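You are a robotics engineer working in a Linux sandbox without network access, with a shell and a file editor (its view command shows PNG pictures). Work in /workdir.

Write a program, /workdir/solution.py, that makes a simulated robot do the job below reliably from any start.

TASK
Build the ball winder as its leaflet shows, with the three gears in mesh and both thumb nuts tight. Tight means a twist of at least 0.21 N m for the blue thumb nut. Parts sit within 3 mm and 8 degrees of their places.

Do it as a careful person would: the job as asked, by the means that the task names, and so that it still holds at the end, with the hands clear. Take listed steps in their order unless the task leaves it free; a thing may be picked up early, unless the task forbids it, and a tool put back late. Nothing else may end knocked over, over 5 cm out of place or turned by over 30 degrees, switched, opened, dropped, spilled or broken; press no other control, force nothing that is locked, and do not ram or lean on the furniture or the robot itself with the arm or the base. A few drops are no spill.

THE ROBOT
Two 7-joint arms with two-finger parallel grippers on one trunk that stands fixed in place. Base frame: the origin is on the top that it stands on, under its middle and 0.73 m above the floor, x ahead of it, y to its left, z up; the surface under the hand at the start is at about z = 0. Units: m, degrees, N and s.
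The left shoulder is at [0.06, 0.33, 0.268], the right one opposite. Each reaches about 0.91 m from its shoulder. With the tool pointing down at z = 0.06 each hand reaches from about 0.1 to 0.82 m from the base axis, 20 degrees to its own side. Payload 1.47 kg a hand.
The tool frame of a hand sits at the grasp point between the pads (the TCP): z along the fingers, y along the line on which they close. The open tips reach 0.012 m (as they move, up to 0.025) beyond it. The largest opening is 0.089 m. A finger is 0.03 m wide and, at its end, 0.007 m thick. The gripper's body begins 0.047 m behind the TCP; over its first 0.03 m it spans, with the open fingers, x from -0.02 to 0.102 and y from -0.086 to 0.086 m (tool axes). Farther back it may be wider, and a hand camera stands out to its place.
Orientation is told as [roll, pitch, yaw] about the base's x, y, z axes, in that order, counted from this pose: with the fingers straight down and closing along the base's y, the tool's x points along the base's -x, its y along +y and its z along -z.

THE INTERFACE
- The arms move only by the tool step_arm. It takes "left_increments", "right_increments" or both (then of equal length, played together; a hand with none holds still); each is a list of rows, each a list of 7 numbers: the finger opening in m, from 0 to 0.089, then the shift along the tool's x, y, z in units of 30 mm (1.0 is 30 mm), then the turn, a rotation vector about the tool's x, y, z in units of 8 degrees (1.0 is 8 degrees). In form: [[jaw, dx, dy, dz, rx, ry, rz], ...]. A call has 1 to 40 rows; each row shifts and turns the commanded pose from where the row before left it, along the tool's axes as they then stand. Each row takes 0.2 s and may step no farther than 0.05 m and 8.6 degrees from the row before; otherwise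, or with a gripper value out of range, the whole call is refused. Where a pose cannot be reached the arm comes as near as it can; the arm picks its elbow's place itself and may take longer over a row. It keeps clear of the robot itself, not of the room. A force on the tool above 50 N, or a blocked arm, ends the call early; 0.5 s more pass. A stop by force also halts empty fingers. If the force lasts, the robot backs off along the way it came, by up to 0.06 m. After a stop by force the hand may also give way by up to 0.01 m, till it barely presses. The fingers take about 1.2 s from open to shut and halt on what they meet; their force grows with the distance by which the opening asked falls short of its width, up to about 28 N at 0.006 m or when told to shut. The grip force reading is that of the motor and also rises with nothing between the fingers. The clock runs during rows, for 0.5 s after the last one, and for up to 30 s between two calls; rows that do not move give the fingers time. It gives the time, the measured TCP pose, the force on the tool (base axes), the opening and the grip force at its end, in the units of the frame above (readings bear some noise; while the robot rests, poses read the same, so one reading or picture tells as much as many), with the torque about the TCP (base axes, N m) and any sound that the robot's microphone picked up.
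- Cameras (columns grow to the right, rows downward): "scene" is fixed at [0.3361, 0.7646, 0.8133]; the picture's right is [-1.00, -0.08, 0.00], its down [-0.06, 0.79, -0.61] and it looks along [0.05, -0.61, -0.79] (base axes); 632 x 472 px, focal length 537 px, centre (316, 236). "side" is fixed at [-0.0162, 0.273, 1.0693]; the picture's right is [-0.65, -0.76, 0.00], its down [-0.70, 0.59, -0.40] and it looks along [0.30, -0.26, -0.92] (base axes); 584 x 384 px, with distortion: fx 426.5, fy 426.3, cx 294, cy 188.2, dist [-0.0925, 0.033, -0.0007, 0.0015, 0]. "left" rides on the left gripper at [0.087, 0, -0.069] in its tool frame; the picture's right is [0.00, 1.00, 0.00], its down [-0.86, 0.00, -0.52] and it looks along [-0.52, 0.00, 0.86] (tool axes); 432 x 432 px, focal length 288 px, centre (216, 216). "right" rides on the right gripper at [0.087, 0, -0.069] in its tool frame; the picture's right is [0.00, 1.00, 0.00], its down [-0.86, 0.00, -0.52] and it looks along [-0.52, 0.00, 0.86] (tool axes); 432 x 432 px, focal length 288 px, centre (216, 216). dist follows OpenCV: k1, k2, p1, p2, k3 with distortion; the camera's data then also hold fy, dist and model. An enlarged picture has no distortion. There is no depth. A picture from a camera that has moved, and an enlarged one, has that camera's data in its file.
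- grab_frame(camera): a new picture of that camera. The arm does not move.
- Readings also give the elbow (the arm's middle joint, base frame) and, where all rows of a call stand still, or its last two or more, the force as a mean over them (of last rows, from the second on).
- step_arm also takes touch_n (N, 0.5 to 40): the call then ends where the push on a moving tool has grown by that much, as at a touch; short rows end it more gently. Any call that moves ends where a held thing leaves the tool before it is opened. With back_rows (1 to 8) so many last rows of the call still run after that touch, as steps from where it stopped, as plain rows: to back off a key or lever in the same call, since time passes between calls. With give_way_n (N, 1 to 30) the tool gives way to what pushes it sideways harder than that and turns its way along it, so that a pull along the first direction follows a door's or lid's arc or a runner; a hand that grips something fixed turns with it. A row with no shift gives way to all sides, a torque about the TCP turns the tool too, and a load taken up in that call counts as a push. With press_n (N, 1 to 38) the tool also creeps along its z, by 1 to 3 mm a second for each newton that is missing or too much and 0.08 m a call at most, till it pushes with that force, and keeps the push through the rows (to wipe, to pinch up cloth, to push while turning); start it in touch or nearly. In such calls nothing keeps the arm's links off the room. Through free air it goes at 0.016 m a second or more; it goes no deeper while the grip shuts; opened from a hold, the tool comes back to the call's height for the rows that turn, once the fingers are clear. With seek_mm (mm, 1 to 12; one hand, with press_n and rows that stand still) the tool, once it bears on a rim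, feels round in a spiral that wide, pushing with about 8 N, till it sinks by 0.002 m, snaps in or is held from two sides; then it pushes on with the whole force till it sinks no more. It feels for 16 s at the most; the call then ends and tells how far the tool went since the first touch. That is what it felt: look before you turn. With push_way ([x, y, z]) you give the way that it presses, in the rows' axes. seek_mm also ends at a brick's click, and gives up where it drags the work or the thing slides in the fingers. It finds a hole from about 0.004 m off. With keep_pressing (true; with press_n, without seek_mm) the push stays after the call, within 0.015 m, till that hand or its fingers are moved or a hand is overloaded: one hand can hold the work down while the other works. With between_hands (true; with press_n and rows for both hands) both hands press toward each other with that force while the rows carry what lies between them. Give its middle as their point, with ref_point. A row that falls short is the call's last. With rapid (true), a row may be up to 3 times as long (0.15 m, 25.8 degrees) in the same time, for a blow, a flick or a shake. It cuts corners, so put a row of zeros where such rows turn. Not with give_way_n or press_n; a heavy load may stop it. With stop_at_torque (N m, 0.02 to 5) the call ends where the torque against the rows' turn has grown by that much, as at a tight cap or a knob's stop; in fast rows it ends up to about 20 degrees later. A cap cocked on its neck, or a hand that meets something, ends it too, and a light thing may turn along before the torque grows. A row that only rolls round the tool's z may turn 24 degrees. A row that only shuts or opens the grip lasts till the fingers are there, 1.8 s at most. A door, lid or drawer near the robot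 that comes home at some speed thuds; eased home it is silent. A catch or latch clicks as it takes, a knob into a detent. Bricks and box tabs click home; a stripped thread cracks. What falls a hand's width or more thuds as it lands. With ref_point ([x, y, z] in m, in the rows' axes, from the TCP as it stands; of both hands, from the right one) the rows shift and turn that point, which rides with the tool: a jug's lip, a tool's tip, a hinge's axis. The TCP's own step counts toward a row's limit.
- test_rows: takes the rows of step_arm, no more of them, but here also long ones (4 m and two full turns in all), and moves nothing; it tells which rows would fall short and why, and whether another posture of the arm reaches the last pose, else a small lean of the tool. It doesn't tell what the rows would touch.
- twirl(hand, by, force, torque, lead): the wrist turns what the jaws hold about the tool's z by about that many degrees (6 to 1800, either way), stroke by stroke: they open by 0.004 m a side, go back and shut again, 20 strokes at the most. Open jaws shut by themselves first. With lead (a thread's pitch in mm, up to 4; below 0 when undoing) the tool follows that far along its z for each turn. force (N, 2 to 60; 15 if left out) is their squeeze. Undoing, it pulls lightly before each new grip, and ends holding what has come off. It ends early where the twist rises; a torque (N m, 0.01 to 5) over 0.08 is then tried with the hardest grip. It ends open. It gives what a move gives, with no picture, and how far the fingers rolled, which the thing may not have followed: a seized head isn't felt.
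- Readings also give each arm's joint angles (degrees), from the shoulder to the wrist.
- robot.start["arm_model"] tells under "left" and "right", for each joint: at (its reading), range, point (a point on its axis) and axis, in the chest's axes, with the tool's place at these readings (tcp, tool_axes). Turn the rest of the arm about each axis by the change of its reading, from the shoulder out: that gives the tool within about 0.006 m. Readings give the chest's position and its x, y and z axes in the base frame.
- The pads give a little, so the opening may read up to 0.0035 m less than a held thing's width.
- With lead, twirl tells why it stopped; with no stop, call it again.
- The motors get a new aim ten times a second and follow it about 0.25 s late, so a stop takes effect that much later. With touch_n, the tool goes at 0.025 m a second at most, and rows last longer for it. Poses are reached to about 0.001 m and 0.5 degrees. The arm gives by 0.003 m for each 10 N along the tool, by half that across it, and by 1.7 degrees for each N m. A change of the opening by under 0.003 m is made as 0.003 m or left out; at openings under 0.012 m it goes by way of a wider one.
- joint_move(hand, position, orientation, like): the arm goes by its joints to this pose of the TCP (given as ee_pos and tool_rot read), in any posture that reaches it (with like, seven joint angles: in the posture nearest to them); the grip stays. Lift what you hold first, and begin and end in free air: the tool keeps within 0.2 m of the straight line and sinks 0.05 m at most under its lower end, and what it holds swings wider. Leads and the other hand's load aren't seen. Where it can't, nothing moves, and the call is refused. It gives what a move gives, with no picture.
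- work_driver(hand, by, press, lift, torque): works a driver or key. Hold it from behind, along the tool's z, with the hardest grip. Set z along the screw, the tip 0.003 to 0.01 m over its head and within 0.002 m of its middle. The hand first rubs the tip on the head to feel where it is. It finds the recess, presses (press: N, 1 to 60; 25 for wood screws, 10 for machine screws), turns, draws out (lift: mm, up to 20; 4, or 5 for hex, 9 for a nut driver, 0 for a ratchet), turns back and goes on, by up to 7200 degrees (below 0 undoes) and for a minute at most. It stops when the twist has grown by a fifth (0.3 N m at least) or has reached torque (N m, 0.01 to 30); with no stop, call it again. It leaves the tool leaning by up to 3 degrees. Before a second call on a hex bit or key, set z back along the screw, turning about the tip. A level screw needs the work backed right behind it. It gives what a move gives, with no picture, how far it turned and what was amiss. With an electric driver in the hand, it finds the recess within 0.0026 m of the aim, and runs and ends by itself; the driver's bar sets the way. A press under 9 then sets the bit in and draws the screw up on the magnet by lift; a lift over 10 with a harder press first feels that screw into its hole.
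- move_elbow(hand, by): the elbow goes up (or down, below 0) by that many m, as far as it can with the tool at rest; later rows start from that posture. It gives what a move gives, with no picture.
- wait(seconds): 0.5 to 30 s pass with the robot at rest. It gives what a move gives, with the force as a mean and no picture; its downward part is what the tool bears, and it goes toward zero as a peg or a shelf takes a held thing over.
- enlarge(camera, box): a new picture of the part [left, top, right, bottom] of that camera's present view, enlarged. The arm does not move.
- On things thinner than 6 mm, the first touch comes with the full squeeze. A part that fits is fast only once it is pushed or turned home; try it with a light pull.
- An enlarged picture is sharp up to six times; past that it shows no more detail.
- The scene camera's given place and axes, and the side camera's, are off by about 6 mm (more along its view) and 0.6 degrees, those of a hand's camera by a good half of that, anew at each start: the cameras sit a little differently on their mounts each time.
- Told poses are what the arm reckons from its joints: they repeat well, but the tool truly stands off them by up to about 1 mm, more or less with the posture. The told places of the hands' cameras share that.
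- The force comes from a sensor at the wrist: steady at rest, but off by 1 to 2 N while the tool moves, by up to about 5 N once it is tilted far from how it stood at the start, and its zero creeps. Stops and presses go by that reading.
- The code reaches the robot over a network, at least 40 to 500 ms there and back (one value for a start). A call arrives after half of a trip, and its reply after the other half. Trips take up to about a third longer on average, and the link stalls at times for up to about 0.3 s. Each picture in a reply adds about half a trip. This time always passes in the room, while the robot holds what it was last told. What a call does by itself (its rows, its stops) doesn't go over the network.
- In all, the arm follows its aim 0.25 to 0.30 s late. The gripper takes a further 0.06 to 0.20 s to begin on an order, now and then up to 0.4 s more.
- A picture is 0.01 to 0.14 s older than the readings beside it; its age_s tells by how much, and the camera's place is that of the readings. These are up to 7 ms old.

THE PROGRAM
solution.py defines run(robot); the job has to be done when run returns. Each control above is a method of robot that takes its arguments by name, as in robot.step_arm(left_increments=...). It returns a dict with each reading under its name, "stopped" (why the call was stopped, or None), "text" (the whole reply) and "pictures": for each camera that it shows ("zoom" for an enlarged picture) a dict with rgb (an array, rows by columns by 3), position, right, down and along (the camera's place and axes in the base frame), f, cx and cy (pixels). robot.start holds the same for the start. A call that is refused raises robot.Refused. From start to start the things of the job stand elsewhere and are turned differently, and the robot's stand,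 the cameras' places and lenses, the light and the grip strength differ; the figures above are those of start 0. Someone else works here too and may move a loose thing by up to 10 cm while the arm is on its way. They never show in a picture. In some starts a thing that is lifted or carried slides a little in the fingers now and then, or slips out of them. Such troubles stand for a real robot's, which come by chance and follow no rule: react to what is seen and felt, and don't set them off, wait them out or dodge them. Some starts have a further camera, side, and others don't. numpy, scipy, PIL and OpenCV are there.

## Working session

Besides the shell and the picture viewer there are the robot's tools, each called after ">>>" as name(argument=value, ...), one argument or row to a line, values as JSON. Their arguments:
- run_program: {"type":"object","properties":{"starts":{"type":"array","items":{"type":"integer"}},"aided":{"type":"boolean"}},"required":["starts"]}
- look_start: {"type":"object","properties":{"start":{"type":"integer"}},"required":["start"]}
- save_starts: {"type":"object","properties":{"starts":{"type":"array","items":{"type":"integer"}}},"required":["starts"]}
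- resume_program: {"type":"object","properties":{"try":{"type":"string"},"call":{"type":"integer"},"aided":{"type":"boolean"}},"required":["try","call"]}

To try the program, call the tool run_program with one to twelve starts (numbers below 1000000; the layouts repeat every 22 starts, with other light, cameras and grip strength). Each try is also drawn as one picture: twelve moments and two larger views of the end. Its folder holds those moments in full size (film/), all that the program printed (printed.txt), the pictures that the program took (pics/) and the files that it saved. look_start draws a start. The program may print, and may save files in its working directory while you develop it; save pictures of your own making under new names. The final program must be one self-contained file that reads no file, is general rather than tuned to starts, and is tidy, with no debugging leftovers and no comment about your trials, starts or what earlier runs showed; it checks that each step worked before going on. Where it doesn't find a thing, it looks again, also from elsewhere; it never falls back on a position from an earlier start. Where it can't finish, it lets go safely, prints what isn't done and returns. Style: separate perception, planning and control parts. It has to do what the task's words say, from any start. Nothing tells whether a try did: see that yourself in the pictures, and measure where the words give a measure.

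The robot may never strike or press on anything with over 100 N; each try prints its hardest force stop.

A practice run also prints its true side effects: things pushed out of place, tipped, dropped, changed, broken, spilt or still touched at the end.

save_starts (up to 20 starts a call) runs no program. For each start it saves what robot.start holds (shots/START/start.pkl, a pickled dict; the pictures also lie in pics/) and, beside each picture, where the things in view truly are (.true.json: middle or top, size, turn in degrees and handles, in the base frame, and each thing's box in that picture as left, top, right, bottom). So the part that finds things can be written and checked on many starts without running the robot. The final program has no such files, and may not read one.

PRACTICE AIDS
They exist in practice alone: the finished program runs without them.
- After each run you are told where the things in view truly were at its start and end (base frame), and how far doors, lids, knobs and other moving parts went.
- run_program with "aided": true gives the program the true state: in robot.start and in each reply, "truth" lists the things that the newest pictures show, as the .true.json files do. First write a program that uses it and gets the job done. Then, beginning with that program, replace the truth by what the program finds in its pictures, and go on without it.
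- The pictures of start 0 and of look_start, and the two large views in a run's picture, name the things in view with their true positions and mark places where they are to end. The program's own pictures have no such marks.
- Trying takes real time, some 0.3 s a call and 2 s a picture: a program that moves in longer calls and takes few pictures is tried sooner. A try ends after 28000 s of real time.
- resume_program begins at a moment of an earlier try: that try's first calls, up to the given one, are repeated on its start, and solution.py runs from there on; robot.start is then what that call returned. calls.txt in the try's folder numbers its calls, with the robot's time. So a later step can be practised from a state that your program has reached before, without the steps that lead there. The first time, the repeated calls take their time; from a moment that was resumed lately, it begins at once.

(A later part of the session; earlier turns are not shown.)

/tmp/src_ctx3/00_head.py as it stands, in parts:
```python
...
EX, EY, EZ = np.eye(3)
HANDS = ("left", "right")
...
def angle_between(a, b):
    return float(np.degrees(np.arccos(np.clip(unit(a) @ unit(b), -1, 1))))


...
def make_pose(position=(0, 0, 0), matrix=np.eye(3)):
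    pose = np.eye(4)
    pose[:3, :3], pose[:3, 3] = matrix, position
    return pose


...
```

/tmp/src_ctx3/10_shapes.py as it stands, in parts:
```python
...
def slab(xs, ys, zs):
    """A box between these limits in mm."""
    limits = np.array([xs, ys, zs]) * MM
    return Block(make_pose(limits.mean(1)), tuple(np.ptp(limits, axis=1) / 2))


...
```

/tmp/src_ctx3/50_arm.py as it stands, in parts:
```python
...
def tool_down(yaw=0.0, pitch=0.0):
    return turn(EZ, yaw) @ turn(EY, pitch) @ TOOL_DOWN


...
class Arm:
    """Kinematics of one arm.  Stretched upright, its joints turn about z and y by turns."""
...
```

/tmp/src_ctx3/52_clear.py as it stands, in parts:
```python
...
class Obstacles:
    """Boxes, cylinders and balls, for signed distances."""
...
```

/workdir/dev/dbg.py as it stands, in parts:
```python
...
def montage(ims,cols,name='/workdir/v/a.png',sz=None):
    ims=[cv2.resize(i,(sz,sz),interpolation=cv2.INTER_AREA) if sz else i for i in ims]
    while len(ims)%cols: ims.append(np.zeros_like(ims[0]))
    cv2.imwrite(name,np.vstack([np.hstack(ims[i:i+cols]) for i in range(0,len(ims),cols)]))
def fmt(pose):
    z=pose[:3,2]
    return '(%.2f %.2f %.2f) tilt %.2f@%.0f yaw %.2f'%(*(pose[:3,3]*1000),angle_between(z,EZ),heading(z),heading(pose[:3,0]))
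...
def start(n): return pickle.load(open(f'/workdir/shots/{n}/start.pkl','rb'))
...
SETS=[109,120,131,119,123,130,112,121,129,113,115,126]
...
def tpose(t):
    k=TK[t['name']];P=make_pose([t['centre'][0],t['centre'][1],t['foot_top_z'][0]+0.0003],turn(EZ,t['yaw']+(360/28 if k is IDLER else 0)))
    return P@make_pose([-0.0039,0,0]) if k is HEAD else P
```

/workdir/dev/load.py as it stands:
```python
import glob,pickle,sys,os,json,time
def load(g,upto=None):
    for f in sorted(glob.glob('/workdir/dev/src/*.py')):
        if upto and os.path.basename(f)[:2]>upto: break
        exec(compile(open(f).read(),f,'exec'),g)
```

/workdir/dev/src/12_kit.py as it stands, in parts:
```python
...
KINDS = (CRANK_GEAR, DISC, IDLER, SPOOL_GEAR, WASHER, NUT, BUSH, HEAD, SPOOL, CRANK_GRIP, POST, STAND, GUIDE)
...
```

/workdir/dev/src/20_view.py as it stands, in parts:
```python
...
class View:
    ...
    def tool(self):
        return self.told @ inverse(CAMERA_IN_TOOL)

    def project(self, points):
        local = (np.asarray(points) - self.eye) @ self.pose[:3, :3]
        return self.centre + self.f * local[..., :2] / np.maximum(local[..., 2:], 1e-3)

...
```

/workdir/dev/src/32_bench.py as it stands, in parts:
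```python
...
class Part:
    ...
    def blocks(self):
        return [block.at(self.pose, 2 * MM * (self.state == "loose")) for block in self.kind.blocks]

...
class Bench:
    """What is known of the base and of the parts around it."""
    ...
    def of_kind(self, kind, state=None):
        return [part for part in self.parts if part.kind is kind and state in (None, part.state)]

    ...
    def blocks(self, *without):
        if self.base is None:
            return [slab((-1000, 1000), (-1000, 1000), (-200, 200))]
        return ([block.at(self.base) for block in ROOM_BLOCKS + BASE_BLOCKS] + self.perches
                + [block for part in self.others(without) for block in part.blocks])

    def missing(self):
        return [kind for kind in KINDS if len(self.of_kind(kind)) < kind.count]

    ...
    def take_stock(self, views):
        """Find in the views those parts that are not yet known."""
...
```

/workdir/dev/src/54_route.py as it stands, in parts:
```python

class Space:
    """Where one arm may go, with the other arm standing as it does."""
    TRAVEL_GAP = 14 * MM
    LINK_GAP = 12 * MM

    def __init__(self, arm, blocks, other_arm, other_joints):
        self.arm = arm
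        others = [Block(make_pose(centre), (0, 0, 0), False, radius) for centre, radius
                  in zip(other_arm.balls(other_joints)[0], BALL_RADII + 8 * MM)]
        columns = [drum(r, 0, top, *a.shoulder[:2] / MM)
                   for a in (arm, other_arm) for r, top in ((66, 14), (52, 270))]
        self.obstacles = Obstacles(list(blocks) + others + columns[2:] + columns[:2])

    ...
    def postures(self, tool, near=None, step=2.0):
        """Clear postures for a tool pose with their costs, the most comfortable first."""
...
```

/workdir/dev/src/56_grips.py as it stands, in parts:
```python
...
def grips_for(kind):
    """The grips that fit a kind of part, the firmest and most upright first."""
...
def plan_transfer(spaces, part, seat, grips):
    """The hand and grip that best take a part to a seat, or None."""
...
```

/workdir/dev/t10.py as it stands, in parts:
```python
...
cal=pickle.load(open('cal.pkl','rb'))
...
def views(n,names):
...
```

```bash
cd /workdir/dev; cat src/56_grips.py src/58_seats.py src/70_hand.py; cat dbg.py t10.py x_c3.py
```

```text
SAFE_LEVEL = 0.16       # the hands and their loads travel above this
JAW_PLAY = 10 * MM      # how much wider than a part the fingers stand as they come and go
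NEVER = float("inf")


def jaw_cloud(opening):
    return hand_cloud(int(round(opening / MM)))


@functools.cache
def part_points(kind):
    return surface_points(kind.shape.solids, 5 * MM)


def loaded_cloud(kind, in_hand, width):
    return Cloud(np.vstack([jaw_cloud(width).fine, apply(in_hand, part_points(kind))]))


@dataclass
class Grip:
    """A way to hold a part: the tool's pose in the part's frame, and the turns about z that suit it."""
    tool: np.ndarray
    width: float
    azimuths: list
    cost: float

    def at(self, azimuth):
        return make_pose(matrix=turn(EZ, azimuth)) @ self.tool


def pad_contact(in_part, hold):
    """The points of the part's axis, within a hold, that lie between the pads; in the tool's frame."""
    axis = apply(inverse(in_part), np.outer(np.arange(hold.bottom, hold.top, 0.5), EZ) * MM)
    depth = tip_reach(hold.width * MM) - axis[:, 2]
    return axis[(np.abs(axis[:, 0]) < 14 * MM) & (depth > 0) & (depth < 39 * MM)]


@functools.cache
def grips_for(kind):
    """The grips that fit a kind of part, the firmest and most upright first."""
    own, grips = Obstacles(kind.blocks), []
    for hold, pitch in itertools.product(kind.holds, (0, 15, -15, 30, -30, 45, -45, 60, -60)):
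        width, matrix = hold.width * MM, tool_down(0, pitch)
        reach = tip_reach(width - 3 * MM)
        corner = np.array([np.sign(-matrix[2, 0]) * 16 * MM, 0, reach])
        crossings = [np.array([0, 0, reach - 8 * MM])] + [corner * [0.55, 0, 1] - 7 * MM * EZ] * (abs(pitch) > 20)
        found = []
        for lowest, crossing in itertools.product(np.arange(hold.bottom + 1.5, hold.top - 4, 5), crossings):
            tool = make_pose([-matrix[0] @ crossing, 0, lowest * MM - matrix[2] @ corner], matrix)
            length = len(pad_contact(tool, hold)) * 0.5
            grip = Grip(tool, width, [], (abs(pitch) / 40) ** 1.5 + 3 * max(0, 1 - length / 18) ** 2)
            if length >= min(6, 0.7 * (hold.top - hold.bottom)):
                for azimuth in hold.azimuths if kind.period else hold.azimuths[:1]:
                    if min(own.clearance(jaw_cloud(width + play), grip.at(azimuth), 3 * MM)
                           for play in (4 * MM, JAW_PLAY)) > 0.9 * MM:
                        grip.azimuths += [azimuth] if kind.period else hold.azimuths
            found += [grip] * bool(grip.azimuths)
        grips += sorted(found, key=lambda g: g.cost)[:4]
    return sorted(grips, key=lambda g: g.cost)


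def between(poses, step=10 * MM):
    """The poses along straight lines through some poses of one orientation."""
    line = [poses[0]]
    for a, b in zip(poses, poses[1:]):
        count = int(distance(a[:3, 3], b[:3, 3]) / step) + 1
        line += [shifted(a, (b - a)[:3, 3] * k / count) for k in range(1, count + 1)]
    return line


def aloft(space, tool, cloud):
    """The pose above this one from which a hand can travel."""
    tool = shifted(tool, max(0, SAFE_LEVEL - apply(tool, cloud.coarse)[:, 2].min()) * EZ)
    for _ in range(8):
        if space.obstacles.clearance(cloud, tool) >= 18 * MM:
            break
        tool = shifted(tool, 15 * MM * EZ)
    return tool


@dataclass
class Visit:
    """How a hand comes down to where it grips or lets go, and how it leaves."""
    posture: np.ndarray     # at the start of the way in
    high: np.ndarray
    near: np.ndarray
    contact: np.ndarray
    part_pose: np.ndarray


class Site:
    """Where a part is taken up or set down; it may have any of several poses there.

    With the part the hand comes or goes along the lift, and without it along its fingers.
    """

    def __init__(self, space, kind, poses, lift, taking):
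        self.space, self.kind, self.poses, self.lift, self.taking = space, kind, poses, lift, taking
        self._costs = {}

    def _cost(self, tool, width):
        key = (width, *np.round(tool[:3, :3].ravel() * 7), *np.round(tool[:3, 3] / (2 * MM)))
        if key not in self._costs:
            self._costs[key] = NEVER
            lean, obstacles = angle_between(tool[:3, 2], -EZ), self.space.obstacles
            if lean < 66 and min(obstacles.clearance(jaw_cloud(opening), tool, 2 * MM)
                                 for opening in (width - 3 * MM, width + JAW_PLAY)) > 0.9 * MM:
                gap = obstacles.clearance(jaw_cloud(width + JAW_PLAY), shifted(tool, 9 * MM * EZ), 10 * MM)
                self._costs[key] = (min(self.space.postures(tool, step=5)[1], default=NEVER)
                                    + 3 * (1 - gap / (10 * MM)) ** 2 + (lean / 50) ** 2)
        return self._costs[key]

    def ranked(self, in_part, width):
        costs = [self._cost(pose @ in_part, width) for pose in self.poses]
        return [(costs[i], self.poses[i]) for i in np.argsort(costs) if costs[i] < NEVER]

    def estimate(self, in_part, width):
        return min((cost for cost, _ in self.ranked(in_part, width)), default=NEVER)

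    def visit(self, in_part, width):
        """The easiest clear way in and out, or None."""
        visits = (self._visit(pose, in_part, width) for _, pose in self.ranked(in_part, width)[:6])
        return next(filter(None, visits), None)

    def _visit(self, pose, in_part, width):
        space, contact = self.space, pose @ in_part
        empty, loaded = jaw_cloud(width + JAW_PLAY), loaded_cloud(self.kind, inverse(in_part), width)
        withdrawn, lifted = withdrawal(self.kind, pose, contact, width), shifted(contact, self.lift)
        empty_way = [contact, withdrawn, aloft(space, withdrawn, empty)]
        loaded_way = [contact, lifted, aloft(space, lifted, loaded)]
        own = Obstacles([block.at(pose) for block in self.kind.blocks])
        checks = ((space.obstacles, empty, empty_way), (own, empty, empty_way),
                  (space.obstacles, jaw_cloud(width), loaded_way[:2]), (space.obstacles, loaded, loaded_way[1:]))
        if any(things.clearance(cloud, between(way), 2 * MM) < 0.8 * MM for things, cloud, way in checks):
            return None
        way_in, way_out = (empty_way, loaded_way) if self.taking else (loaded_way, empty_way)
        for joints in space.postures(contact)[0][:40:4]:
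            path = space.follow(joints, between(way_in, 40 * MM)[1:])
            if path is not None and space.follow(joints, between(way_out, 40 * MM)[1:]) is not None:
                return Visit(path[-1], way_in[2], way_in[1], contact, pose)
        return None


def withdrawal(kind, pose, contact, width):
    """The tool drawn back along its fingers till their tips are clear of a part."""
    points = apply(inverse(contact) @ pose, part_points(kind))
    ahead = points[np.abs(points[:, 0]) < 22 * MM, 2].min()
    return contact @ make_pose(-np.clip(tip_reach(width) + 10 * MM - ahead, 20 * MM, 75 * MM) * EZ)


@dataclass
class Seat:
    """Where a part goes: poses that are all as good, and how far above them it meets its pin or hole."""
    poses: list
    entry: float

    @property
    def axis(self):
        return self.poses[0][:3, 2]

    def site(self, space, kind):
        return Site(space, kind, self.poses, self.axis * (self.entry + 12 * MM), False)


@dataclass
class Transfer:
    hand: str
    in_part: np.ndarray
    width: float
    pick: Visit
    cost: float


def plan_transfer(spaces, part, seat, grips):
    """The hand and grip that best take a part to a seat, or None."""
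    best = None
    sites = {hand: (Site(space, part.kind, [part.pose], 30 * MM * EZ, True), seat.site(space, part.kind))
             for hand, space in spaces.items()}
    for grip in grips:
        if best and best.cost < grip.cost + 3:
            break
        options = []
        for (hand, (pick, place)), azimuth in itertools.product(sites.items(), grip.azimuths):
            cost = pick.estimate(grip.at(azimuth), grip.width)
            if cost < NEVER:
                options.append((grip.cost + cost + place.estimate(grip.at(azimuth), grip.width), hand, azimuth))
        for cost, hand, azimuth in sorted(options)[:5]:
            if cost >= (best.cost if best else NEVER):
                break
            pick, place = sites[hand]
            visit = pick.visit(grip.at(azimuth), grip.width)
            if visit and place.visit(grip.at(azimuth), grip.width):
                best = Transfer(hand, grip.at(azimuth), grip.width, visit, cost)
    return best


def camera_over(target, reach, yaw, tilt):
    """The tool's pose with its camera this far from a target, tilted this much from straight down."""
    matrix = tool_down(yaw, 31.2 - tilt)
    camera = make_pose(matrix=matrix) @ CAMERA_IN_TOOL
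    return make_pose(target - reach * camera[:3, 2] - camera[:3, 3], matrix)


def viewpoints(space, joints, cloud, target, size, seen_from=()):
    """Postures at travelling height that show a target well from a new side, the best first."""
    options = []
    for tilt, yaw in itertools.product((15, 32, 48), range(-180, 180, 30)):
        tools = (camera_over(target, reach, yaw, tilt) for reach in np.arange(0.18, 0.5, 0.015))
        tool = next((t for t in tools if apply(t, cloud.coarse)[:, 2].min() > SAFE_LEVEL), None)
        if tool is not None and space.obstacles.clearance(cloud, tool) > 15 * MM:
            postures, costs = space.postures(tool, joints, step=5)
            if len(postures):
                eye = (tool @ CAMERA_IN_TOOL)[:3, 3]
                hidden = max(0, -space.sight_gap(postures[0], eye, target, size)) / (3 * MM)
                alike = sum(max(0, 55 - angle_between(eye - target, other - target)) / 10 for other in seen_from)
                options.append((costs[0] + abs(tilt - 36) / 20 + hidden + alike, postures[0]))
    return [posture for _, posture in sorted(options, key=lambda option: option[0])]


def on_base(x, y, z, spin=0.0):
    return make_pose(np.array([x, y, z]) * MM, turn(EZ, spin))


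def seat_for(kind, pose, entry_mm):
    """A seat with every turn about its axis that looks the same."""
    return Seat([spun(pose, a) for a in np.arange(0, 359, kind.period or 15)], entry_mm * MM)


def meshing(kind, pose, partner):
    """The pose turned as little as it takes for this gear's gap to face the partner's tooth."""
    toward = heading(pose[:3, 3] - partner.pose[:3, 3])
    phase = (toward - heading(partner.pose[:3, 0])) * partner.kind.teeth / 360
    wanted = toward + 180 - (0.5 - phase) * 360 / kind.teeth
    return spun(pose, wrap(wanted - heading(pose[:3, 0]), 360 / kind.teeth))


@dataclass
class Step:
    """One part of the leaflet: where it sits on the base or, if it has one, on its host."""
    title: str
    kind: Kind
    pose: np.ndarray
    entry: float            # mm above its seat at which it meets its pin or hole
    host: Kind = None
    partner: Kind = None    # the gear that it meshes with

    def seat(self, bench):
        carrier = bench.of_kind(self.host, "fitted")[0].pose if self.host else bench.base
        pose = carrier @ self.pose
        if self.partner:
            pose = meshing(self.kind, pose, bench.of_kind(self.partner, "fitted")[0])
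        if self.kind is HEAD:
            pose = min((spun(pose, a) for a in SQUARE), key=lambda p: p[:3, 0] @ bench.base[:3, 1])
        return seat_for(self.kind, pose, self.entry)


STEPS = [
    Step("bush on the spool axle", BUSH, on_base(*SPOOL_AXLE[:2], 0), SPOOL_AXLE[2]),
    Step("bush on the idler axle", BUSH, on_base(*IDLER_AXLE[:2], 0), IDLER_AXLE[2]),
    Step("bush on the crank axle", BUSH, on_base(*CRANK_AXLE[:2], 0), CRANK_AXLE[2]),
    Step("crank gear", CRANK_GEAR, on_base(*CRANK_AXLE[:2], 4, -90), 42.4),
    Step("idler gear", IDLER, on_base(*IDLER_AXLE[:2], 4), 42.4, partner=CRANK_GEAR),
    Step("spool gear", SPOOL_GEAR, on_base(*SPOOL_AXLE[:2], 4), 26, partner=IDLER),
    Step("washer on the idler axle", WASHER, on_base(*IDLER_AXLE[:2], 32), 14.4),
    Step("washer on the crank axle", WASHER, on_base(*CRANK_AXLE[:2], 32), 14.4),
    Step("thumb nut on the idler axle", NUT, on_base(*IDLER_AXLE[:2], 33), 13.4),
    Step("thumb nut on the crank axle", NUT, on_base(*CRANK_AXLE[:2], 33), 13.4),
    Step("crank grip", CRANK_GRIP, PIN_ON_CRANK, 40, host=CRANK_GEAR),
    Step("spool head", HEAD, on_base(0, 0, 12), 15.7, host=SPOOL_GEAR),
    Step("spool disc", DISC, PIN_ON_HEAD, 57.7, host=HEAD),
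    Step("winding spool", SPOOL, PIN_ON_HEAD @ on_base(0, 0, 19.6), 38.1, host=HEAD),
    Step("inner tension post", POST, on_base(*POST_HOLES[1], -15), 15),
    Step("outer tension post", POST, on_base(*POST_HOLES[0], -15), 15),
    Step("yarn guide", GUIDE, on_base(*GUIDE_HOLE, -15, 90), 15),
]


# =============================================================================
# CONTROL
# =============================================================================

OPEN = 0.089


class Trouble(Exception):
    """A step did not go as planned."""


class Rig:
    """The robot with its latest readings."""

    def __init__(self, robot):
        self.robot, self.readings = robot, dict(robot.start)
        self.hands = {name: Hand(self, name) for name in HANDS}

    def call(self, control, **arguments):
        try:
            reply = getattr(self.robot, control)(**arguments)
        except self.robot.Refused as refusal:
            raise Trouble(f"{control} refused: {refusal}") from refusal
        if "left_ee_pos" in reply:
            self.readings = reply
        return reply


class Hand:
    """One arm with its gripper and camera."""

    def __init__(self, rig, name):
        self.rig, self.name = rig, name
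        start = rig.robot.start
        self.arm = Arm(start["arm_model"][name], np.array(start["chest position"]))
        self.jaw = OPEN
        self.mount_error = np.eye(4)

    def reading(self, key):
        return np.array(self.rig.readings[f"{self.name}_{key}"], float)

    @property
    def other(self):
        return next(hand for hand in self.rig.hands.values() if hand is not self)

    @property
    def tool(self):
        matrix = Rotation.from_euler("xyz", self.reading("tool_rot"), degrees=True).as_matrix()
        return make_pose(self.reading("ee_pos"), matrix @ TOOL_DOWN)

    @property
    def joints(self):
        return self.reading("joint angles")

    @property
    def opening(self):
        return float(self.reading("opening"))

    def rows_to(self, goal, speed=0.12, turn_speed=35.0):
        """Rows for a straight move from the present pose, at these speeds per second."""
        start = self.tool
        shift, spin = goal[:3, 3] - start[:3, 3], rotvec(start[:3, :3].T @ goal[:3, :3])
        seconds = max(np.linalg.norm(shift) / speed, np.degrees(np.linalg.norm(spin)) / turn_speed)
        count = int(np.clip(np.ceil(seconds / 0.2), 1, 36))
        rows = []
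        for i in range(count):
            axes = start[:3, :3] @ rotation(spin * i / count)
            rows.append([self.jaw, *(axes.T @ shift / count / 0.03), *(np.degrees(spin) / count / 8)])
        return [[float(v) for v in row] for row in rows]

    def still_rows(self, count):
        return [[float(self.jaw)] + [0.0] * 6 for _ in range(count)]

    def step(self, rows, **options):
        return self.rig.call("step_arm", **{f"{self.name}_increments": rows}, **options)

    def hop(self, joints, tool=None):
        """Go to a posture by the joints."""
        tool = self.arm.tools(joints)[0] if tool is None else tool
        angles = Rotation.from_matrix(tool[:3, :3] @ TOOL_DOWN).as_euler("xyz", degrees=True)
        return self.rig.call("joint_move", hand=self.name, position=tool[:3, 3].tolist(),
                             orientation=angles.tolist(), like=np.asarray(joints).tolist())

    def picture(self):
        reply = self.rig.call("grab_frame", camera=self.name)
        return View(reply["pictures"][self.name], self.mount_error)

    def close_up(self, points, margin=1.25):
        """An enlarged picture that takes in these points."""
        local = apply(inverse(self.tool @ CAMERA_IN_TOOL @ self.mount_error), points)
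        pixels = 216 + 288 * local[:, :2] / np.maximum(local[:, 2:], 0.01)
        low, high = np.clip(pixels.min(0), 0, 432), np.clip(pixels.max(0), 0, 432)
        side = int(np.clip((high - low).max() * margin + 8, 72, 432))
        if side > 380:
            return self.picture()
        left, top = (int(v) for v in np.clip((low + high - side) / 2, 0, 432 - side))
        reply = self.rig.call("enlarge", camera=self.name, box=[left, top, left + side, top + side])
        return View(reply["pictures"]["zoom"], self.mount_error)
def draw(view,items,up=2,occ=(),label=None):
    im=cv2.resize(view.rgb[...,::-1],None,fx=up,fy=up,interpolation=cv2.INTER_CUBIC).copy()
    for shape,pose in items:
        e=expected_edges(view,shape,pose,screens_before(view,shape,pose,occ))
        for p,o in zip(e.pixels,e.outline):
            cv2.circle(im,tuple((((p+0.5)*up-0.5)*16).round().astype(int).tolist()),14,(255,0,255) if o else (255,80,0),-1,cv2.LINE_AA,4)
    if label: cv2.putText(im,label,(3,14),0,0.45,(0,255,255),1)
    return im
def montage(ims,cols,name='/workdir/v/a.png',sz=None):
    ims=[cv2.resize(i,(sz,sz),interpolation=cv2.INTER_AREA) if sz else i for i in ims]
    while len(ims)%cols: ims.append(np.zeros_like(ims[0]))
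    cv2.imwrite(name,np.vstack([np.hstack(ims[i:i+cols]) for i in range(0,len(ims),cols)]))
def fmt(pose):
    z=pose[:3,2]
    return '(%.2f %.2f %.2f) tilt %.2f@%.0f yaw %.2f'%(*(pose[:3,3]*1000),angle_between(z,EZ),heading(z),heading(pose[:3,0]))
def ortho(view,z,xr=(-0.25,0.85),yr=(-0.95,0.8),res=0.002,grid=0.1):
    X,Y=np.meshgrid(np.arange(xr[1],xr[0],-res),np.arange(yr[1],yr[0],-res),indexing='ij')
    px=view.project(np.stack([X,Y,np.full_like(X,z)],-1))
    im=sample(view.rgb,px)[...,::-1].copy(); im[~view.inside(px)]=0
    if grid:
        for x in np.arange(np.ceil(xr[0]/grid)*grid,xr[1],grid):
            v=int(round((xr[1]-x)/res)); cv2.line(im,(0,v),(9999,v),(255,100,0),1); cv2.putText(im,'%.2f'%x,(2,v-2),0,0.35,(0,255,255),1)
        for y in np.arange(np.ceil(yr[0]/grid)*grid,yr[1],grid):
            u=int(round((yr[1]-y)/res)); cv2.line(im,(u,0),(u,9999),(255,100,0),1); cv2.putText(im,'%.2f'%y,(u+2,10),0,0.35,(0,255,255),1)
    return im
def start(n): return pickle.load(open(f'/workdir/shots/{n}/start.pkl','rb'))
def dataset(n):
    f=glob.glob(f'/workdir/runs/0*_start{n}/data.pkl')[0]
    log,truth,am,chest=pickle.load(open(f,'rb'))
    out=[]
    for name,h,pic,tool,q,op,oq,tr in log:
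        pic=dict(pic,rgb=cv2.imdecode(pic['png'],1))
        out.append(dict(name=name,hand=h,pic=pic,tool=tool,q=q,op=op,oq=oq,truth=tr))
    return out,truth,am,chest
SETS=[109,120,131,119,123,130,112,121,129,113,115,126]
TK={'flanged brass bush':BUSH,'large crank gear':CRANK_GEAR,'white idler gear':IDLER,'black spool gear':SPOOL_GEAR,'steel axle washer':WASHER,'blue thumb nut':NUT,'crank grip':CRANK_GRIP,'slanted spool head':HEAD,'spool disc':DISC,'winding spool':SPOOL,'wire yarn guide':GUIDE,'green tension post':POST}
def scr(l): return [(finger_shape(int(round(l['op']/MM))),l['tool'])]
def tpose(t):
    k=TK[t['name']];P=make_pose([t['centre'][0],t['centre'][1],t['foot_top_z'][0]+0.0003],turn(EZ,t['yaw']+(360/28 if k is IDLER else 0)))
    return P@make_pose([-0.0039,0,0]) if k is HEAD else P
from load import *; load(globals()); exec(open('dbg.py').read())
np.set_printoptions(precision=2,suppress=True,linewidth=170)
DEBUG=True
cal=pickle.load(open('cal.pkl','rb'))
def robot_screens(arms,l):
    h=l['hand'];o='left' if h=='right' else 'right'
    out=scr(l)
    for name,q,last in ((h,l['q'],5),(o,l['oq'],7)):
        for c,r,k in zip(arms[name].balls(q)[0],BALL_RADII,BALL_LINKS):
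            if k<last: out.append((ball_shape(int(r/MM)),make_pose(c)))
    return out+FIX
FIX=[(Shape([lathe((0,66),(14,66),count=16),lathe((0,52),(270,52),count=16)],spacing=0.05),make_pose([0.06,s*0.33,0])) for s in (1,-1)]+[(Shape([box((-250,70),(-45,45),(0,900))],spacing=0.2),np.eye(4))]
def views(n,names):
    log,truth,am,chest=dataset(n)
    arms={h:Arm(am[h],np.array(chest)) for h in HANDS}
    O={h:Optics(cal[n,h][0],base=cal[n,h][1]) for h in HANDS}
    for h in HANDS: O[h].balance_on_mat([View(l['pic'],O[h],scr(l)) for l in log if l['hand']==h and l['name'] in('first','base')])
    V=[]
    for l in log:
        if l['name'] in names or ('close' in names and isinstance(l['name'],int)):
            V.append(View(l['pic'],O[l['hand']],robot_screens(arms,l)));V[-1].name=l['name']
    return V,truth
if __name__=='__main__':
  for n in [int(a) for a in sys.argv[1:]] or SETS:
    V,truth=views(n,('survey','base','first'))
    LOG=[];t=time.time()
    b=Bench();b.base=cal[n,'right'][1];b.take_stock(V)
    print('==',n,'%.1fs'%(time.time()-t),len(V))
    ims=[]
    for kind,s,al in LOG:
        c=[t for t in truth if TK.get(t['name']) is kind]
        m=apply(s.pose,kind.shape.middle)
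        d=min([(distance(m[:2],t['centre'][:2])*1000,t['tilt'],t['yaw']) for t in c],default=(0,0,0))
        tl=angle_between(s.pose[:3,2],EZ)
        flag=(d[0]>6 and kind is not NUT) or (abs(tl-d[1])>5 and d[0]<6) or s.score<0.42 or (kind.period>=90 and kind not in (STAND,GUIDE) and abs(wrap(heading(s.pose[:3,0])-d[2],kind.period))>5)
        if flag: print('  %-14s %.2f'%(kind.name,s.score),fmt(s.pose),'| d %.1f tilt %.0f yaw %.0f'%d,al)
        v=(views_of(m,V)+V)[0];p=np.clip(v.project(m).astype(int),0,430);im=np.pad(draw(v,[(kind.shape,s.pose)],3),((120,120),(120,120),(0,0)))
        im=im[p[1]*3:p[1]*3+240,p[0]*3:p[0]*3+240].copy();cv2.putText(im,'%s %.2f'%(kind.name,s.score),(3,14),0,0.45,(0,255,255),1);ims.append(im)
    print('  missing',[k.name for k in b.missing()])
    montage(ims,7,f'/workdir/v/inv{n}.png')
import pickle,time
def view_pose(X,d,yaw,tilt):
    R=tool_down(yaw,31.2-tilt); C=R@CAMERA_IN_TOOL[:3,:3]
    return make_pose(np.array(X)-C[:,2]*d-R@CAMERA_IN_TOOL[:3,3],R)
def run(robot):
    rig=Rig(robot); log=[]
    truth=robot.start['truth']
    tr=[t for t in truth if t['name'].startswith('wire')][0]['centre']
    bx,by=tr[0]+0.015,tr[1]+0.39
    B=make_pose([bx,by,0])
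    lf=Block(make_pose([bx+0.225+0.075+0.087,by,0.009+0.13-0.05],turn(EY,30)),(0.1,0.185,0.16))
    fixed=[slab((-1000,2000),(-2000,2000),(-100,10)),slab((-1000,2000),(-1500,-620),(0,2000)).at(make_pose([0,by,0])),slab((420,1000),(-2000,2000),(0,2000)).at(B),lf,
      slab((-250,70),(-45,45),(0,900)),slab((-75,75),(-150,150),(0,29)).at(B)]
    pb=[drum(max(t['size'][:2]) /2/MM+2 if t['tilt']<45 else max(t['size'])/2/MM+2,0,t['foot_top_z'][1]/MM+3,t['centre'][0]/MM,t['centre'][1]/MM) for t in truth]
    blocks=fixed+pb+[slab((-75,75),(-150,150),(0,85)).at(B)]
    cloud=hand_cloud(89)
    def go(h,T,q=None):
        sp=Space(h.arm,blocks,h.other.arm,h.other.joints)
        if sp.obstacles.clearance(cloud,T)<0.008: return False
        if q is None:
            Q,c=sp.postures(T,h.joints)
            if not len(Q): print('no posture');return False
            q=Q[0]
        path=sp.route(h.joints,q,cloud)
        if path is None: print('no way');return False
        try:
            for w in path:
                q0=h.joints;n=int(np.abs(w-q0).max()/60)+1
                for k in range(1,n+1):
                    r=h.hop(q0+(w-q0)*k/n)
                    if r['stopped']: print(r['stopped'])
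        except Trouble as e:
            print(str(e)[:80],np.round(q0),np.round(w));return False
        rig.call('wait',seconds=0.6)
        return True
    def keep(name,h,v):
        pic=dict(png=cv2.imencode('.png',v.rgb)[1],f=v.f,cx=v.centre[0]+.5,cy=v.centre[1]+.5,position=v.told[:3,3],right=v.told[:3,0],down=v.told[:3,1],along=v.told[:3,2])
        log.append((name,h.name,pic,h.tool,h.joints,h.opening,h.other.joints,rig.readings.get('truth')))
    L,Rr=rig.hands['left'],rig.hands['right']
    def park(h,sg): go(h,make_pose([0.3,sg*0.38,0.38],tool_down(0,10)))
    for h,sg in ((Rr,-1),(L,1)): park(h,sg)
    for h,sg in ((Rr,-1),(L,1)):
        if go(h,view_pose([0.36,sg*0.1,0],0.45,0,0)): keep('first',h,h.picture())
        for (d,yaw,tilt) in ((0.27,0,0),(0.25,-60,35),(0.25,60,35),(0.2,0,50)):
            if go(h,view_pose([bx,by-0.02,0.04],d,-sg*yaw,tilt)):
                keep('base',h,h.picture())
                keep('holes',h,h.close_up(np.array([[bx-0.05,by-0.015,0.03],[bx-0.05,by-0.14,0.03],[bx+0.01,by-0.02,0.08],[bx+0.01,by-0.08,0.06]])))
        for x,tilt,ys in ((-0.06,0,(0.09,0.27,0.44)),(0.15,18,(0.44,0.27,0.09))):
            for y in ys:
                if go(h,view_pose([bx+x,by+sg*y,0],0.33,0,tilt)): keep('survey',h,h.picture())
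        for i,t in sorted(enumerate(truth),key=lambda e:e[1]['centre'][1]):
            if t['centre'][1]*sg<=0: continue
            X=np.array(t['centre']);size=np.linalg.norm(t['size'])/2.6
            seen=[]
            for k in range(2):
                sp=Space(h.arm,fixed[1:]+pb[:i]+pb[i+1:],h.other.arm,h.other.joints);opts=[]
                for tilt in (35,50,15):
                    for yaw in range(-180,180,30):
                        T=view_pose(X,0.17+size,yaw,tilt);eye=(T@CAMERA_IN_TOOL)[:3,3]
                        if T[2,3]<0.07 or sp.obstacles.clearance(cloud,T)<0.015: continue
                        Q,c=sp.postures(T,h.joints)
                        if not len(Q): continue
                        cost=c[0]+abs(tilt-38)/25+max(0,-sp.sight_gap(Q[0],eye,X,size))/0.004+sum(max(0,60-angle_between(eye-X,s))/12 for s in seen)
                        opts.append((cost,T,Q[0],eye-X))
                for cost,T,q,d in sorted(opts,key=lambda o:o[0])[:3]:
                    if go(h,T,q):
                        seen.append(d);keep(i,h,h.close_up(X+box((-1,1),(-1,1),(-1,1))/MM*size*0.85,1.0));break
        park(h,sg)
    pickle.dump((log,truth,robot.start['arm_model'],robot.start['chest position']),open('data.pkl','wb'))
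```

View /workdir/start0/pics/000_scene.png

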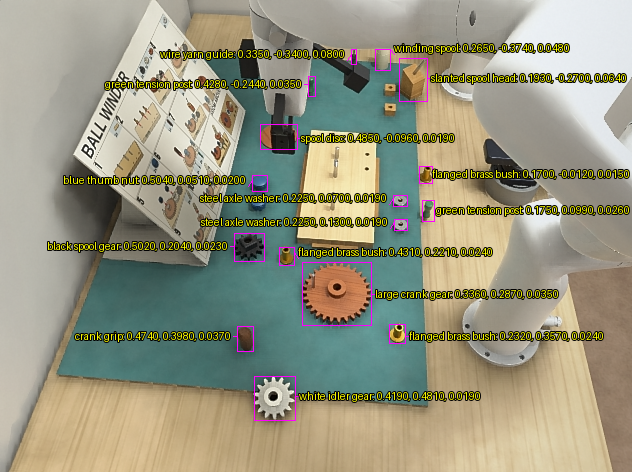

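```bash
cd /workdir; ls . v runs | head -120; python3 -c "
import json
t=json.load(open('shots/0/pics/000_scene.true.json'))
print(t.keys())
for x in t['things']: print({k:v for k,v in x.items() if k!='box'})
"
```

```text
.:
dev
pics
runs
shots
solution.py
start0
v

runs:
003_start0
004_start0
005_start0
006_start0
007_start0
008_start0
009_start109
009_start120
009_start131
010_start112
010_start113
010_start115
010_start119
010_start121
010_start123
010_start126
010_start129
010_start130

v:
a.png
b.png
inv109.png
inv112.png
inv113.png
inv115.png
inv119.png
inv120.png
inv121.png
inv123.png
inv126.png
inv129.png
inv130.png
inv131.png
leaf.png
scene_0.png
scene_12.png
scene_18.png
scene_6.png
dict_keys(['time_s', 'things'])
{'name': 'flanged brass bush', 'centre': [0.232, 0.357, 0.024], 'size': [0.026, 0.025, 0.03], 'yaw': -105.0, 'tilt': 0, 'foot_top_z': [0.009, 0.039]}
{'name': 'flanged brass bush', 'centre': [0.431, 0.221, 0.024], 'size': [0.026, 0.025, 0.03], 'yaw': -127.0, 'tilt': 0, 'foot_top_z': [0.009, 0.039]}
{'name': 'flanged brass bush', 'centre': [0.17, -0.012, 0.015], 'size': [0.026, 0.025, 0.03], 'yaw': -179.0, 'tilt': 0, 'foot_top_z': [0.0, 0.03]}
{'name': 'large crank gear', 'centre': [0.336, 0.287, 0.035], 'size': [0.119, 0.119, 0.052], 'yaw': 174.0, 'tilt': 0, 'foot_top_z': [0.009, 0.061]}
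{'name': 'white idler gear', 'centre': [0.419, 0.481, 0.019], 'size': [0.062, 0.063, 0.025], 'yaw': -95.0, 'tilt': 14, 'foot_top_z': [-0.001, 0.039]}
{'name': 'black spool gear', 'centre': [0.502, 0.204, 0.023], 'size': [0.055, 0.055, 0.028], 'yaw': 38.0, 'tilt': 0, 'foot_top_z': [0.009, 0.037]}
{'name': 'steel axle washer', 'centre': [0.225, 0.13, 0.019], 'size': [0.026, 0.025, 0.003], 'yaw': -90.0, 'tilt': 0, 'foot_top_z': [0.017, 0.02]}
{'name': 'steel axle washer', 'centre': [0.225, 0.07, 0.019], 'size': [0.026, 0.025, 0.003], 'yaw': -90.0, 'tilt': 0, 'foot_top_z': [0.017, 0.02]}
{'name': 'crank grip', 'centre': [0.474, 0.398, 0.037], 'size': [0.022, 0.022, 0.055], 'yaw': -114.0, 'tilt': 0, 'foot_top_z': [0.009, 0.064]}
{'name': 'slanted spool head', 'centre': [0.193, -0.27, 0.064], 'size': [0.046, 0.038, 0.109], 'yaw': 132.0, 'tilt': 0, 'foot_top_z': [0.009, 0.118]}
{'name': 'spool disc', 'centre': [0.485, -0.096, 0.019], 'size': [0.08, 0.08, 0.02], 'yaw': 123.0, 'tilt': 0, 'foot_top_z': [0.009, 0.029]}
{'name': 'winding spool', 'centre': [0.265, -0.374, 0.048], 'size': [0.032, 0.032, 0.077], 'yaw': 123.0, 'tilt': 0, 'foot_top_z': [0.009, 0.086]}
{'name': 'wire yarn guide', 'centre': [0.335, -0.34, 0.08], 'size': [0.019, 0.012, 0.138], 'yaw': -90.0, 'tilt': 0, 'foot_top_z': [0.011, 0.149]}
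{'name': 'green tension post', 'centre': [0.175, 0.099, 0.026], 'size': [0.016, 0.016, 0.051], 'yaw': 56.0, 'tilt': 0, 'foot_top_z': [0.0, 0.051]}
{'name': 'green tension post', 'centre': [0.428, -0.244, 0.035], 'size': [0.016, 0.016, 0.051], 'yaw': 66.0, 'tilt': 0, 'foot_top_z': [0.009, 0.06]}
{'name': 'blue thumb nut', 'centre': [0.504, 0.051, 0.02], 'size': [0.03, 0.029, 0.021], 'yaw': 95.0, 'tilt': 0, 'foot_top_z': [0.009, 0.03]}
```

```bash
cd /workdir/dev; cat par.sh; python3 - <<'E'
import re
p='src/54_route.py'; s=open(p).read()
s=s.replace('''class Space:
    """Where one arm may go''','''CENTRE_POLE = ((-250, 70), (-45, 45), (0, 900))


class Space:
    """Where one arm may go''')
s=s.replace("Obstacles(list(blocks) + others + columns[2:] + columns[:2])","Obstacles([*blocks, slab(*CENTRE_POLE), *others, *columns[2:], *columns[:2]])")
open(p,'w').write(s)
E
cat > t20.py <<'E'
from t10 import *
for n in [int(a) for a in sys.argv[1:]] or SETS:
    V,truth=views(n,('survey','base','first'))
    import t10; t10.LOG=[];t=time.time()
    b=Bench();b.base=cal[n,'right'][1];b.take_stock(V)
    print(n,'%.1f'%(time.time()-t),len(b.parts),[k.name for k in b.missing()],'min score %.2f'%min(s.score for _,s,_ in t10.LOG))
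    pickle.dump((b.base,[(p.kind.name,p.pose) for p in b.parts]),open(f'bench{n}.pkl','wb'))
E
time bash par.sh t20.py
```

```text
export OMP_NUM_THREADS=1 OPENBLAS_NUM_THREADS=1
python3 $1 109 120 131 119 123 130 > /tmp/o1 2>&1 &
python3 $1 112 121 129 113 115 126 > /tmp/o2 2>&1; wait; cat /tmp/o1 /tmp/o2
109 28.4 19 [] min score 0.46
120 24.4 19 [] min score 0.41
131 26.7 19 [] min score 0.49
119 28.3 19 [] min score 0.36
123 26.8 19 [] min score 0.39
130 27.6 19 [] min score 0.47
112 27.9 19 [] min score 0.47
121 23.5 19 [] min score 0.45
129 32.7 19 [] min score 0.47
113 35.1 19 [] min score 0.44
115 23.8 19 [] min score 0.46
126 22.0 19 [] min score 0.48
real	2m53.174s
user	5m27.103s
sys	0m1.548s
```

```bash
cd /workdir/dev; cat > t21.py <<'E'
from load import *; load(globals()); exec(open('dbg.py').read())
np.set_printoptions(precision=2,suppress=True,linewidth=170)
S=start(0); arms={h:Arm(S['arm_model'][h],np.array(S['chest position'])) for h in HANDS}
KN={k.name:k for k in KINDS}
def bench(n):
    base,parts=pickle.load(open(f'bench{n}.pkl','rb'))
    b=Bench();b.base=base;b.parts=[Part(KN[k],p) for k,p in parts];return b
OTHER={'left':'right','right':'left'}
def parkq(h):
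    sg=1 if h=='left' else -1
    q0=np.array(S[OTHER[h]+'_joint angles'])
    return Space(arms[h],[slab((-1000,1000),(-1000,1000),(-200,200))],arms[OTHER[h]],q0).postures(make_pose([0.3,sg*0.38,0.38],tool_down(0,10)))[0][0]
PARK={h:parkq(h) for h in HANDS}
def pitch_of(in_part): return angle_between(in_part[:3,2],-EZ)
if __name__=='__main__':
  t=time.time()
  for k in KINDS:
    g=grips_for(k)
    if len(sys.argv)==1: print(k.name,len(g),[(int(pitch_of(x.tool)),round(x.tool[2,3]*1000),len(x.azimuths),round(x.cost,1)) for x in g[:9]])
  print('grips %.1f'%(time.time()-t),PARK)
  for n in [int(a) for a in sys.argv[1:]] or [109]:
    b=bench(n);print('==',n)
    for st in STEPS:
        seat=st.seat(b);t=time.time();res=[]
        for part in b.of_kind(st.kind,'loose'):
            spaces={h:Space(arms[h],b.blocks(part),arms[OTHER[h]],PARK[OTHER[h]]) for h in HANDS}
            tr=plan_transfer(spaces,part,seat,grips_for(st.kind))
            res.append((tr.cost if tr else NEVER,tr,part))
        c,tr,part=min(res,key=lambda r:r[0])
        if len(sys.argv)<=2 or not tr or c>7 or pitch_of(tr.in_part)>20:
          print('%-28s'%st.title,fmt(part.pose),'|',('%s cost %.1f pitch %.0f lean %.0f'%(tr.hand,c,pitch_of(tr.in_part),angle_between(tr.pick.contact[:3,2],-EZ)) if tr else 'NONE'),'%.1fs'%(time.time()-t))
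        part.pose=seat.poses[0];part.state='fitted'
E
time OMP_NUM_THREADS=1 python3 t21.py
```

```text
crank gear 12 [(0, 38, 24, 0.5), (14, 42, 22, 1.3), (14, 42, 22, 1.3), (29, 43, 22, 1.3), (29, 43, 22, 1.3), (0, 43, 24, 1.3), (45, 42, 18, 2.0), (45, 42, 18, 2.0), (59, 40, 18, 2.6)]
spool disc 22 [(0, 31, 24, 0.2), (14, 34, 24, 0.8), (14, 34, 24, 0.8), (0, 36, 24, 0.8), (29, 36, 24, 1.0), (29, 36, 24, 1.0), (29, 36, 24, 1.6), (29, 36, 24, 1.6), (45, 35, 24, 1.6)]
idler gear 12 [(0, 38, 24, 0.5), (14, 42, 24, 1.3), (14, 42, 24, 1.3), (29, 43, 24, 1.3), (29, 43, 24, 1.3), (0, 43, 24, 1.3), (45, 42, 24, 2.0), (45, 42, 24, 2.0), (59, 40, 24, 2.6)]
spool gear 20 [(0, 38, 4, 0.3), (14, 42, 4, 1.0), (14, 42, 4, 1.0), (0, 43, 4, 1.0), (29, 43, 4, 1.1), (29, 43, 4, 1.1), (29, 43, 4, 1.8), (29, 43, 4, 1.8), (45, 42, 4, 1.8)]
washer 0 []
thumb nut 26 [(0, 29, 24, 0.1), (0, 34, 24, 0.7), (14, 33, 24, 0.7), (14, 33, 24, 0.7), (29, 34, 24, 0.9), (29, 34, 24, 0.9), (29, 34, 24, 1.4), (29, 34, 24, 1.4), (45, 33, 24, 1.5)]
brass bush 34 [(0, 31, 24, 0.0), (0, 36, 24, 0.0), (14, 35, 24, 0.2), (14, 35, 24, 0.2), (0, 41, 24, 0.2), (14, 40, 24, 0.4), (14, 40, 24, 0.4), (29, 36, 24, 0.6), (29, 36, 24, 0.6)]
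spool head 36 [(0, 66, 2, 0.1), (14, 34, 1, 0.2), (14, 39, 1, 0.2), (14, 44, 1, 0.2), (14, 49, 1, 0.2), (14, 29, 1, 0.2), (14, 34, 1, 0.2), (14, 39, 1, 0.2), (14, 44, 1, 0.2)]
winding spool 36 [(0, 31, 24, 0.0), (0, 36, 24, 0.0), (0, 41, 24, 0.0), (0, 46, 24, 0.0), (14, 35, 24, 0.2), (14, 40, 24, 0.2), (14, 45, 24, 0.2), (14, 50, 24, 0.2), (14, 35, 24, 0.2)]
crank grip 36 [(0, 39, 24, 0.0), (0, 44, 24, 0.0), (0, 49, 24, 0.0), (0, 54, 24, 0.0), (14, 42, 24, 0.2), (14, 47, 24, 0.2), (14, 52, 24, 0.2), (14, 42, 24, 0.2), (14, 47, 24, 0.2)]
tension post 5 [(0, 65, 24, 0.8), (29, 70, 24, 1.9), (29, 70, 24, 1.9), (59, 67, 24, 3.1), (59, 67, 24, 3.1)]
wooden stand 0 []
yarn guide 27 [(14, 50, 2, 0.2), (14, 55, 2, 0.4), (29, 46, 2, 0.6), (29, 46, 2, 0.6), (29, 51, 2, 0.6), (29, 46, 2, 0.6), (29, 51, 2, 0.6), (29, 51, 2, 0.7), (29, 51, 2, 0.7)]
grips 2.0 {'left': array([-44.38, -38.96,  21.3 , 121.28,   8.72, 104.51, 153.  ]), 'right': array([-44.4 , -38.95,  21.33, 121.27,   8.74, 104.5 , 153.  ])}
== 109
bush on the spool axle       (458.91 86.28 9.30) tilt 0.03@-11 yaw 0.00 | left cost 0.1 pitch 0 lean 0 1.2s
bush on the idler axle       (201.98 225.47 9.19) tilt 0.13@-12 yaw 0.00 | left cost 1.3 pitch 0 lean 0 0.6s
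bush on the crank axle       (167.46 -0.23 12.34) tilt 100.54@178 yaw 0.12 | NONE 0.3s
crank gear                   (401.05 251.52 9.24) tilt 0.37@-159 yaw 24.56 | left cost 0.6 pitch 0 lean 0 0.6s
idler gear                   (473.51 424.63 7.08) tilt 14.21@91 yaw 2.88 | left cost 0.6 pitch 0 lean 14 0.6s
spool gear                   (214.89 345.33 8.61) tilt 0.04@178 yaw 13.08 | left cost 1.6 pitch 0 lean 0 0.1s
washer on the idler axle     (225.18 19.66 17.39) tilt 0.03@-11 yaw 0.00 | NONE 0.0s
washer on the crank axle     (225.36 79.44 17.35) tilt 0.05@-6 yaw 0.00 | NONE 0.0s
thumb nut on the idler axle  (470.66 -67.42 9.12) tilt 0.05@156 yaw 0.00 | right cost 0.1 pitch 0 lean 0 1.0s
thumb nut on the crank axle  (152.23 -356.98 13.76) tilt 88.24@3 yaw 1.34 | NONE 0.5s
crank grip                   (524.83 288.40 9.15) tilt 0.27@160 yaw 0.00 | left cost 0.0 pitch 0 lean 0 0.4s
spool head                   (427.70 -333.34 9.15) tilt 0.09@-97 yaw -23.56 | right cost 0.2 pitch 0 lean 0 0.1s
spool disc                   (467.47 -434.11 9.26) tilt 0.08@-73 yaw 0.00 | right cost 0.5 pitch 0 lean 0 0.4s
winding spool                (530.87 -53.45 9.29) tilt 0.18@-172 yaw -0.00 | right cost 0.3 pitch 0 lean 0 0.4s
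inner tension post           (171.80 -217.29 0.03) tilt 0.12@27 yaw -0.00 | right cost 2.7 pitch 0 lean 0 0.6s
outer tension post           (178.94 -309.46 -0.02) tilt 0.03@106 yaw 0.00 | right cost 3.5 pitch 0 lean 0 0.4s
yarn guide                   (334.60 -390.28 11.33) tilt 0.12@-58 yaw 88.18 | right cost 2.4 pitch 30 lean 30 0.2s
real	0m10.325s
user	0m10.199s
sys	0m0.117s
```

```bash
cd /workdir/dev; cat > t22.py <<'E'
from t10 import *
ims=[]
for n in (109,120,131):
    V,truth=views(n,('close',))
    for v in V:
        if truth[v.name]['name'].startswith('steel'):
            P=tpose(truth[v.name])
            im=cv2.resize(v.rgb[...,::-1],(360,360)).copy()
            for ax,c in ((EX,(0,0,255)),(EY,(0,255,0))):
                a,b=v.project(np.array([P[:3,3]-0.008*EZ+ax*0.016,P[:3,3]-0.008*EZ+ax*0.022]))*360/432
                cv2.line(im,tuple(a.astype(int).tolist()),tuple(b.astype(int).tolist()),c,2)
            ims.append(im)
montage(ims[:8],4)
E
python3 t22.py
```

```text
(no output)
```

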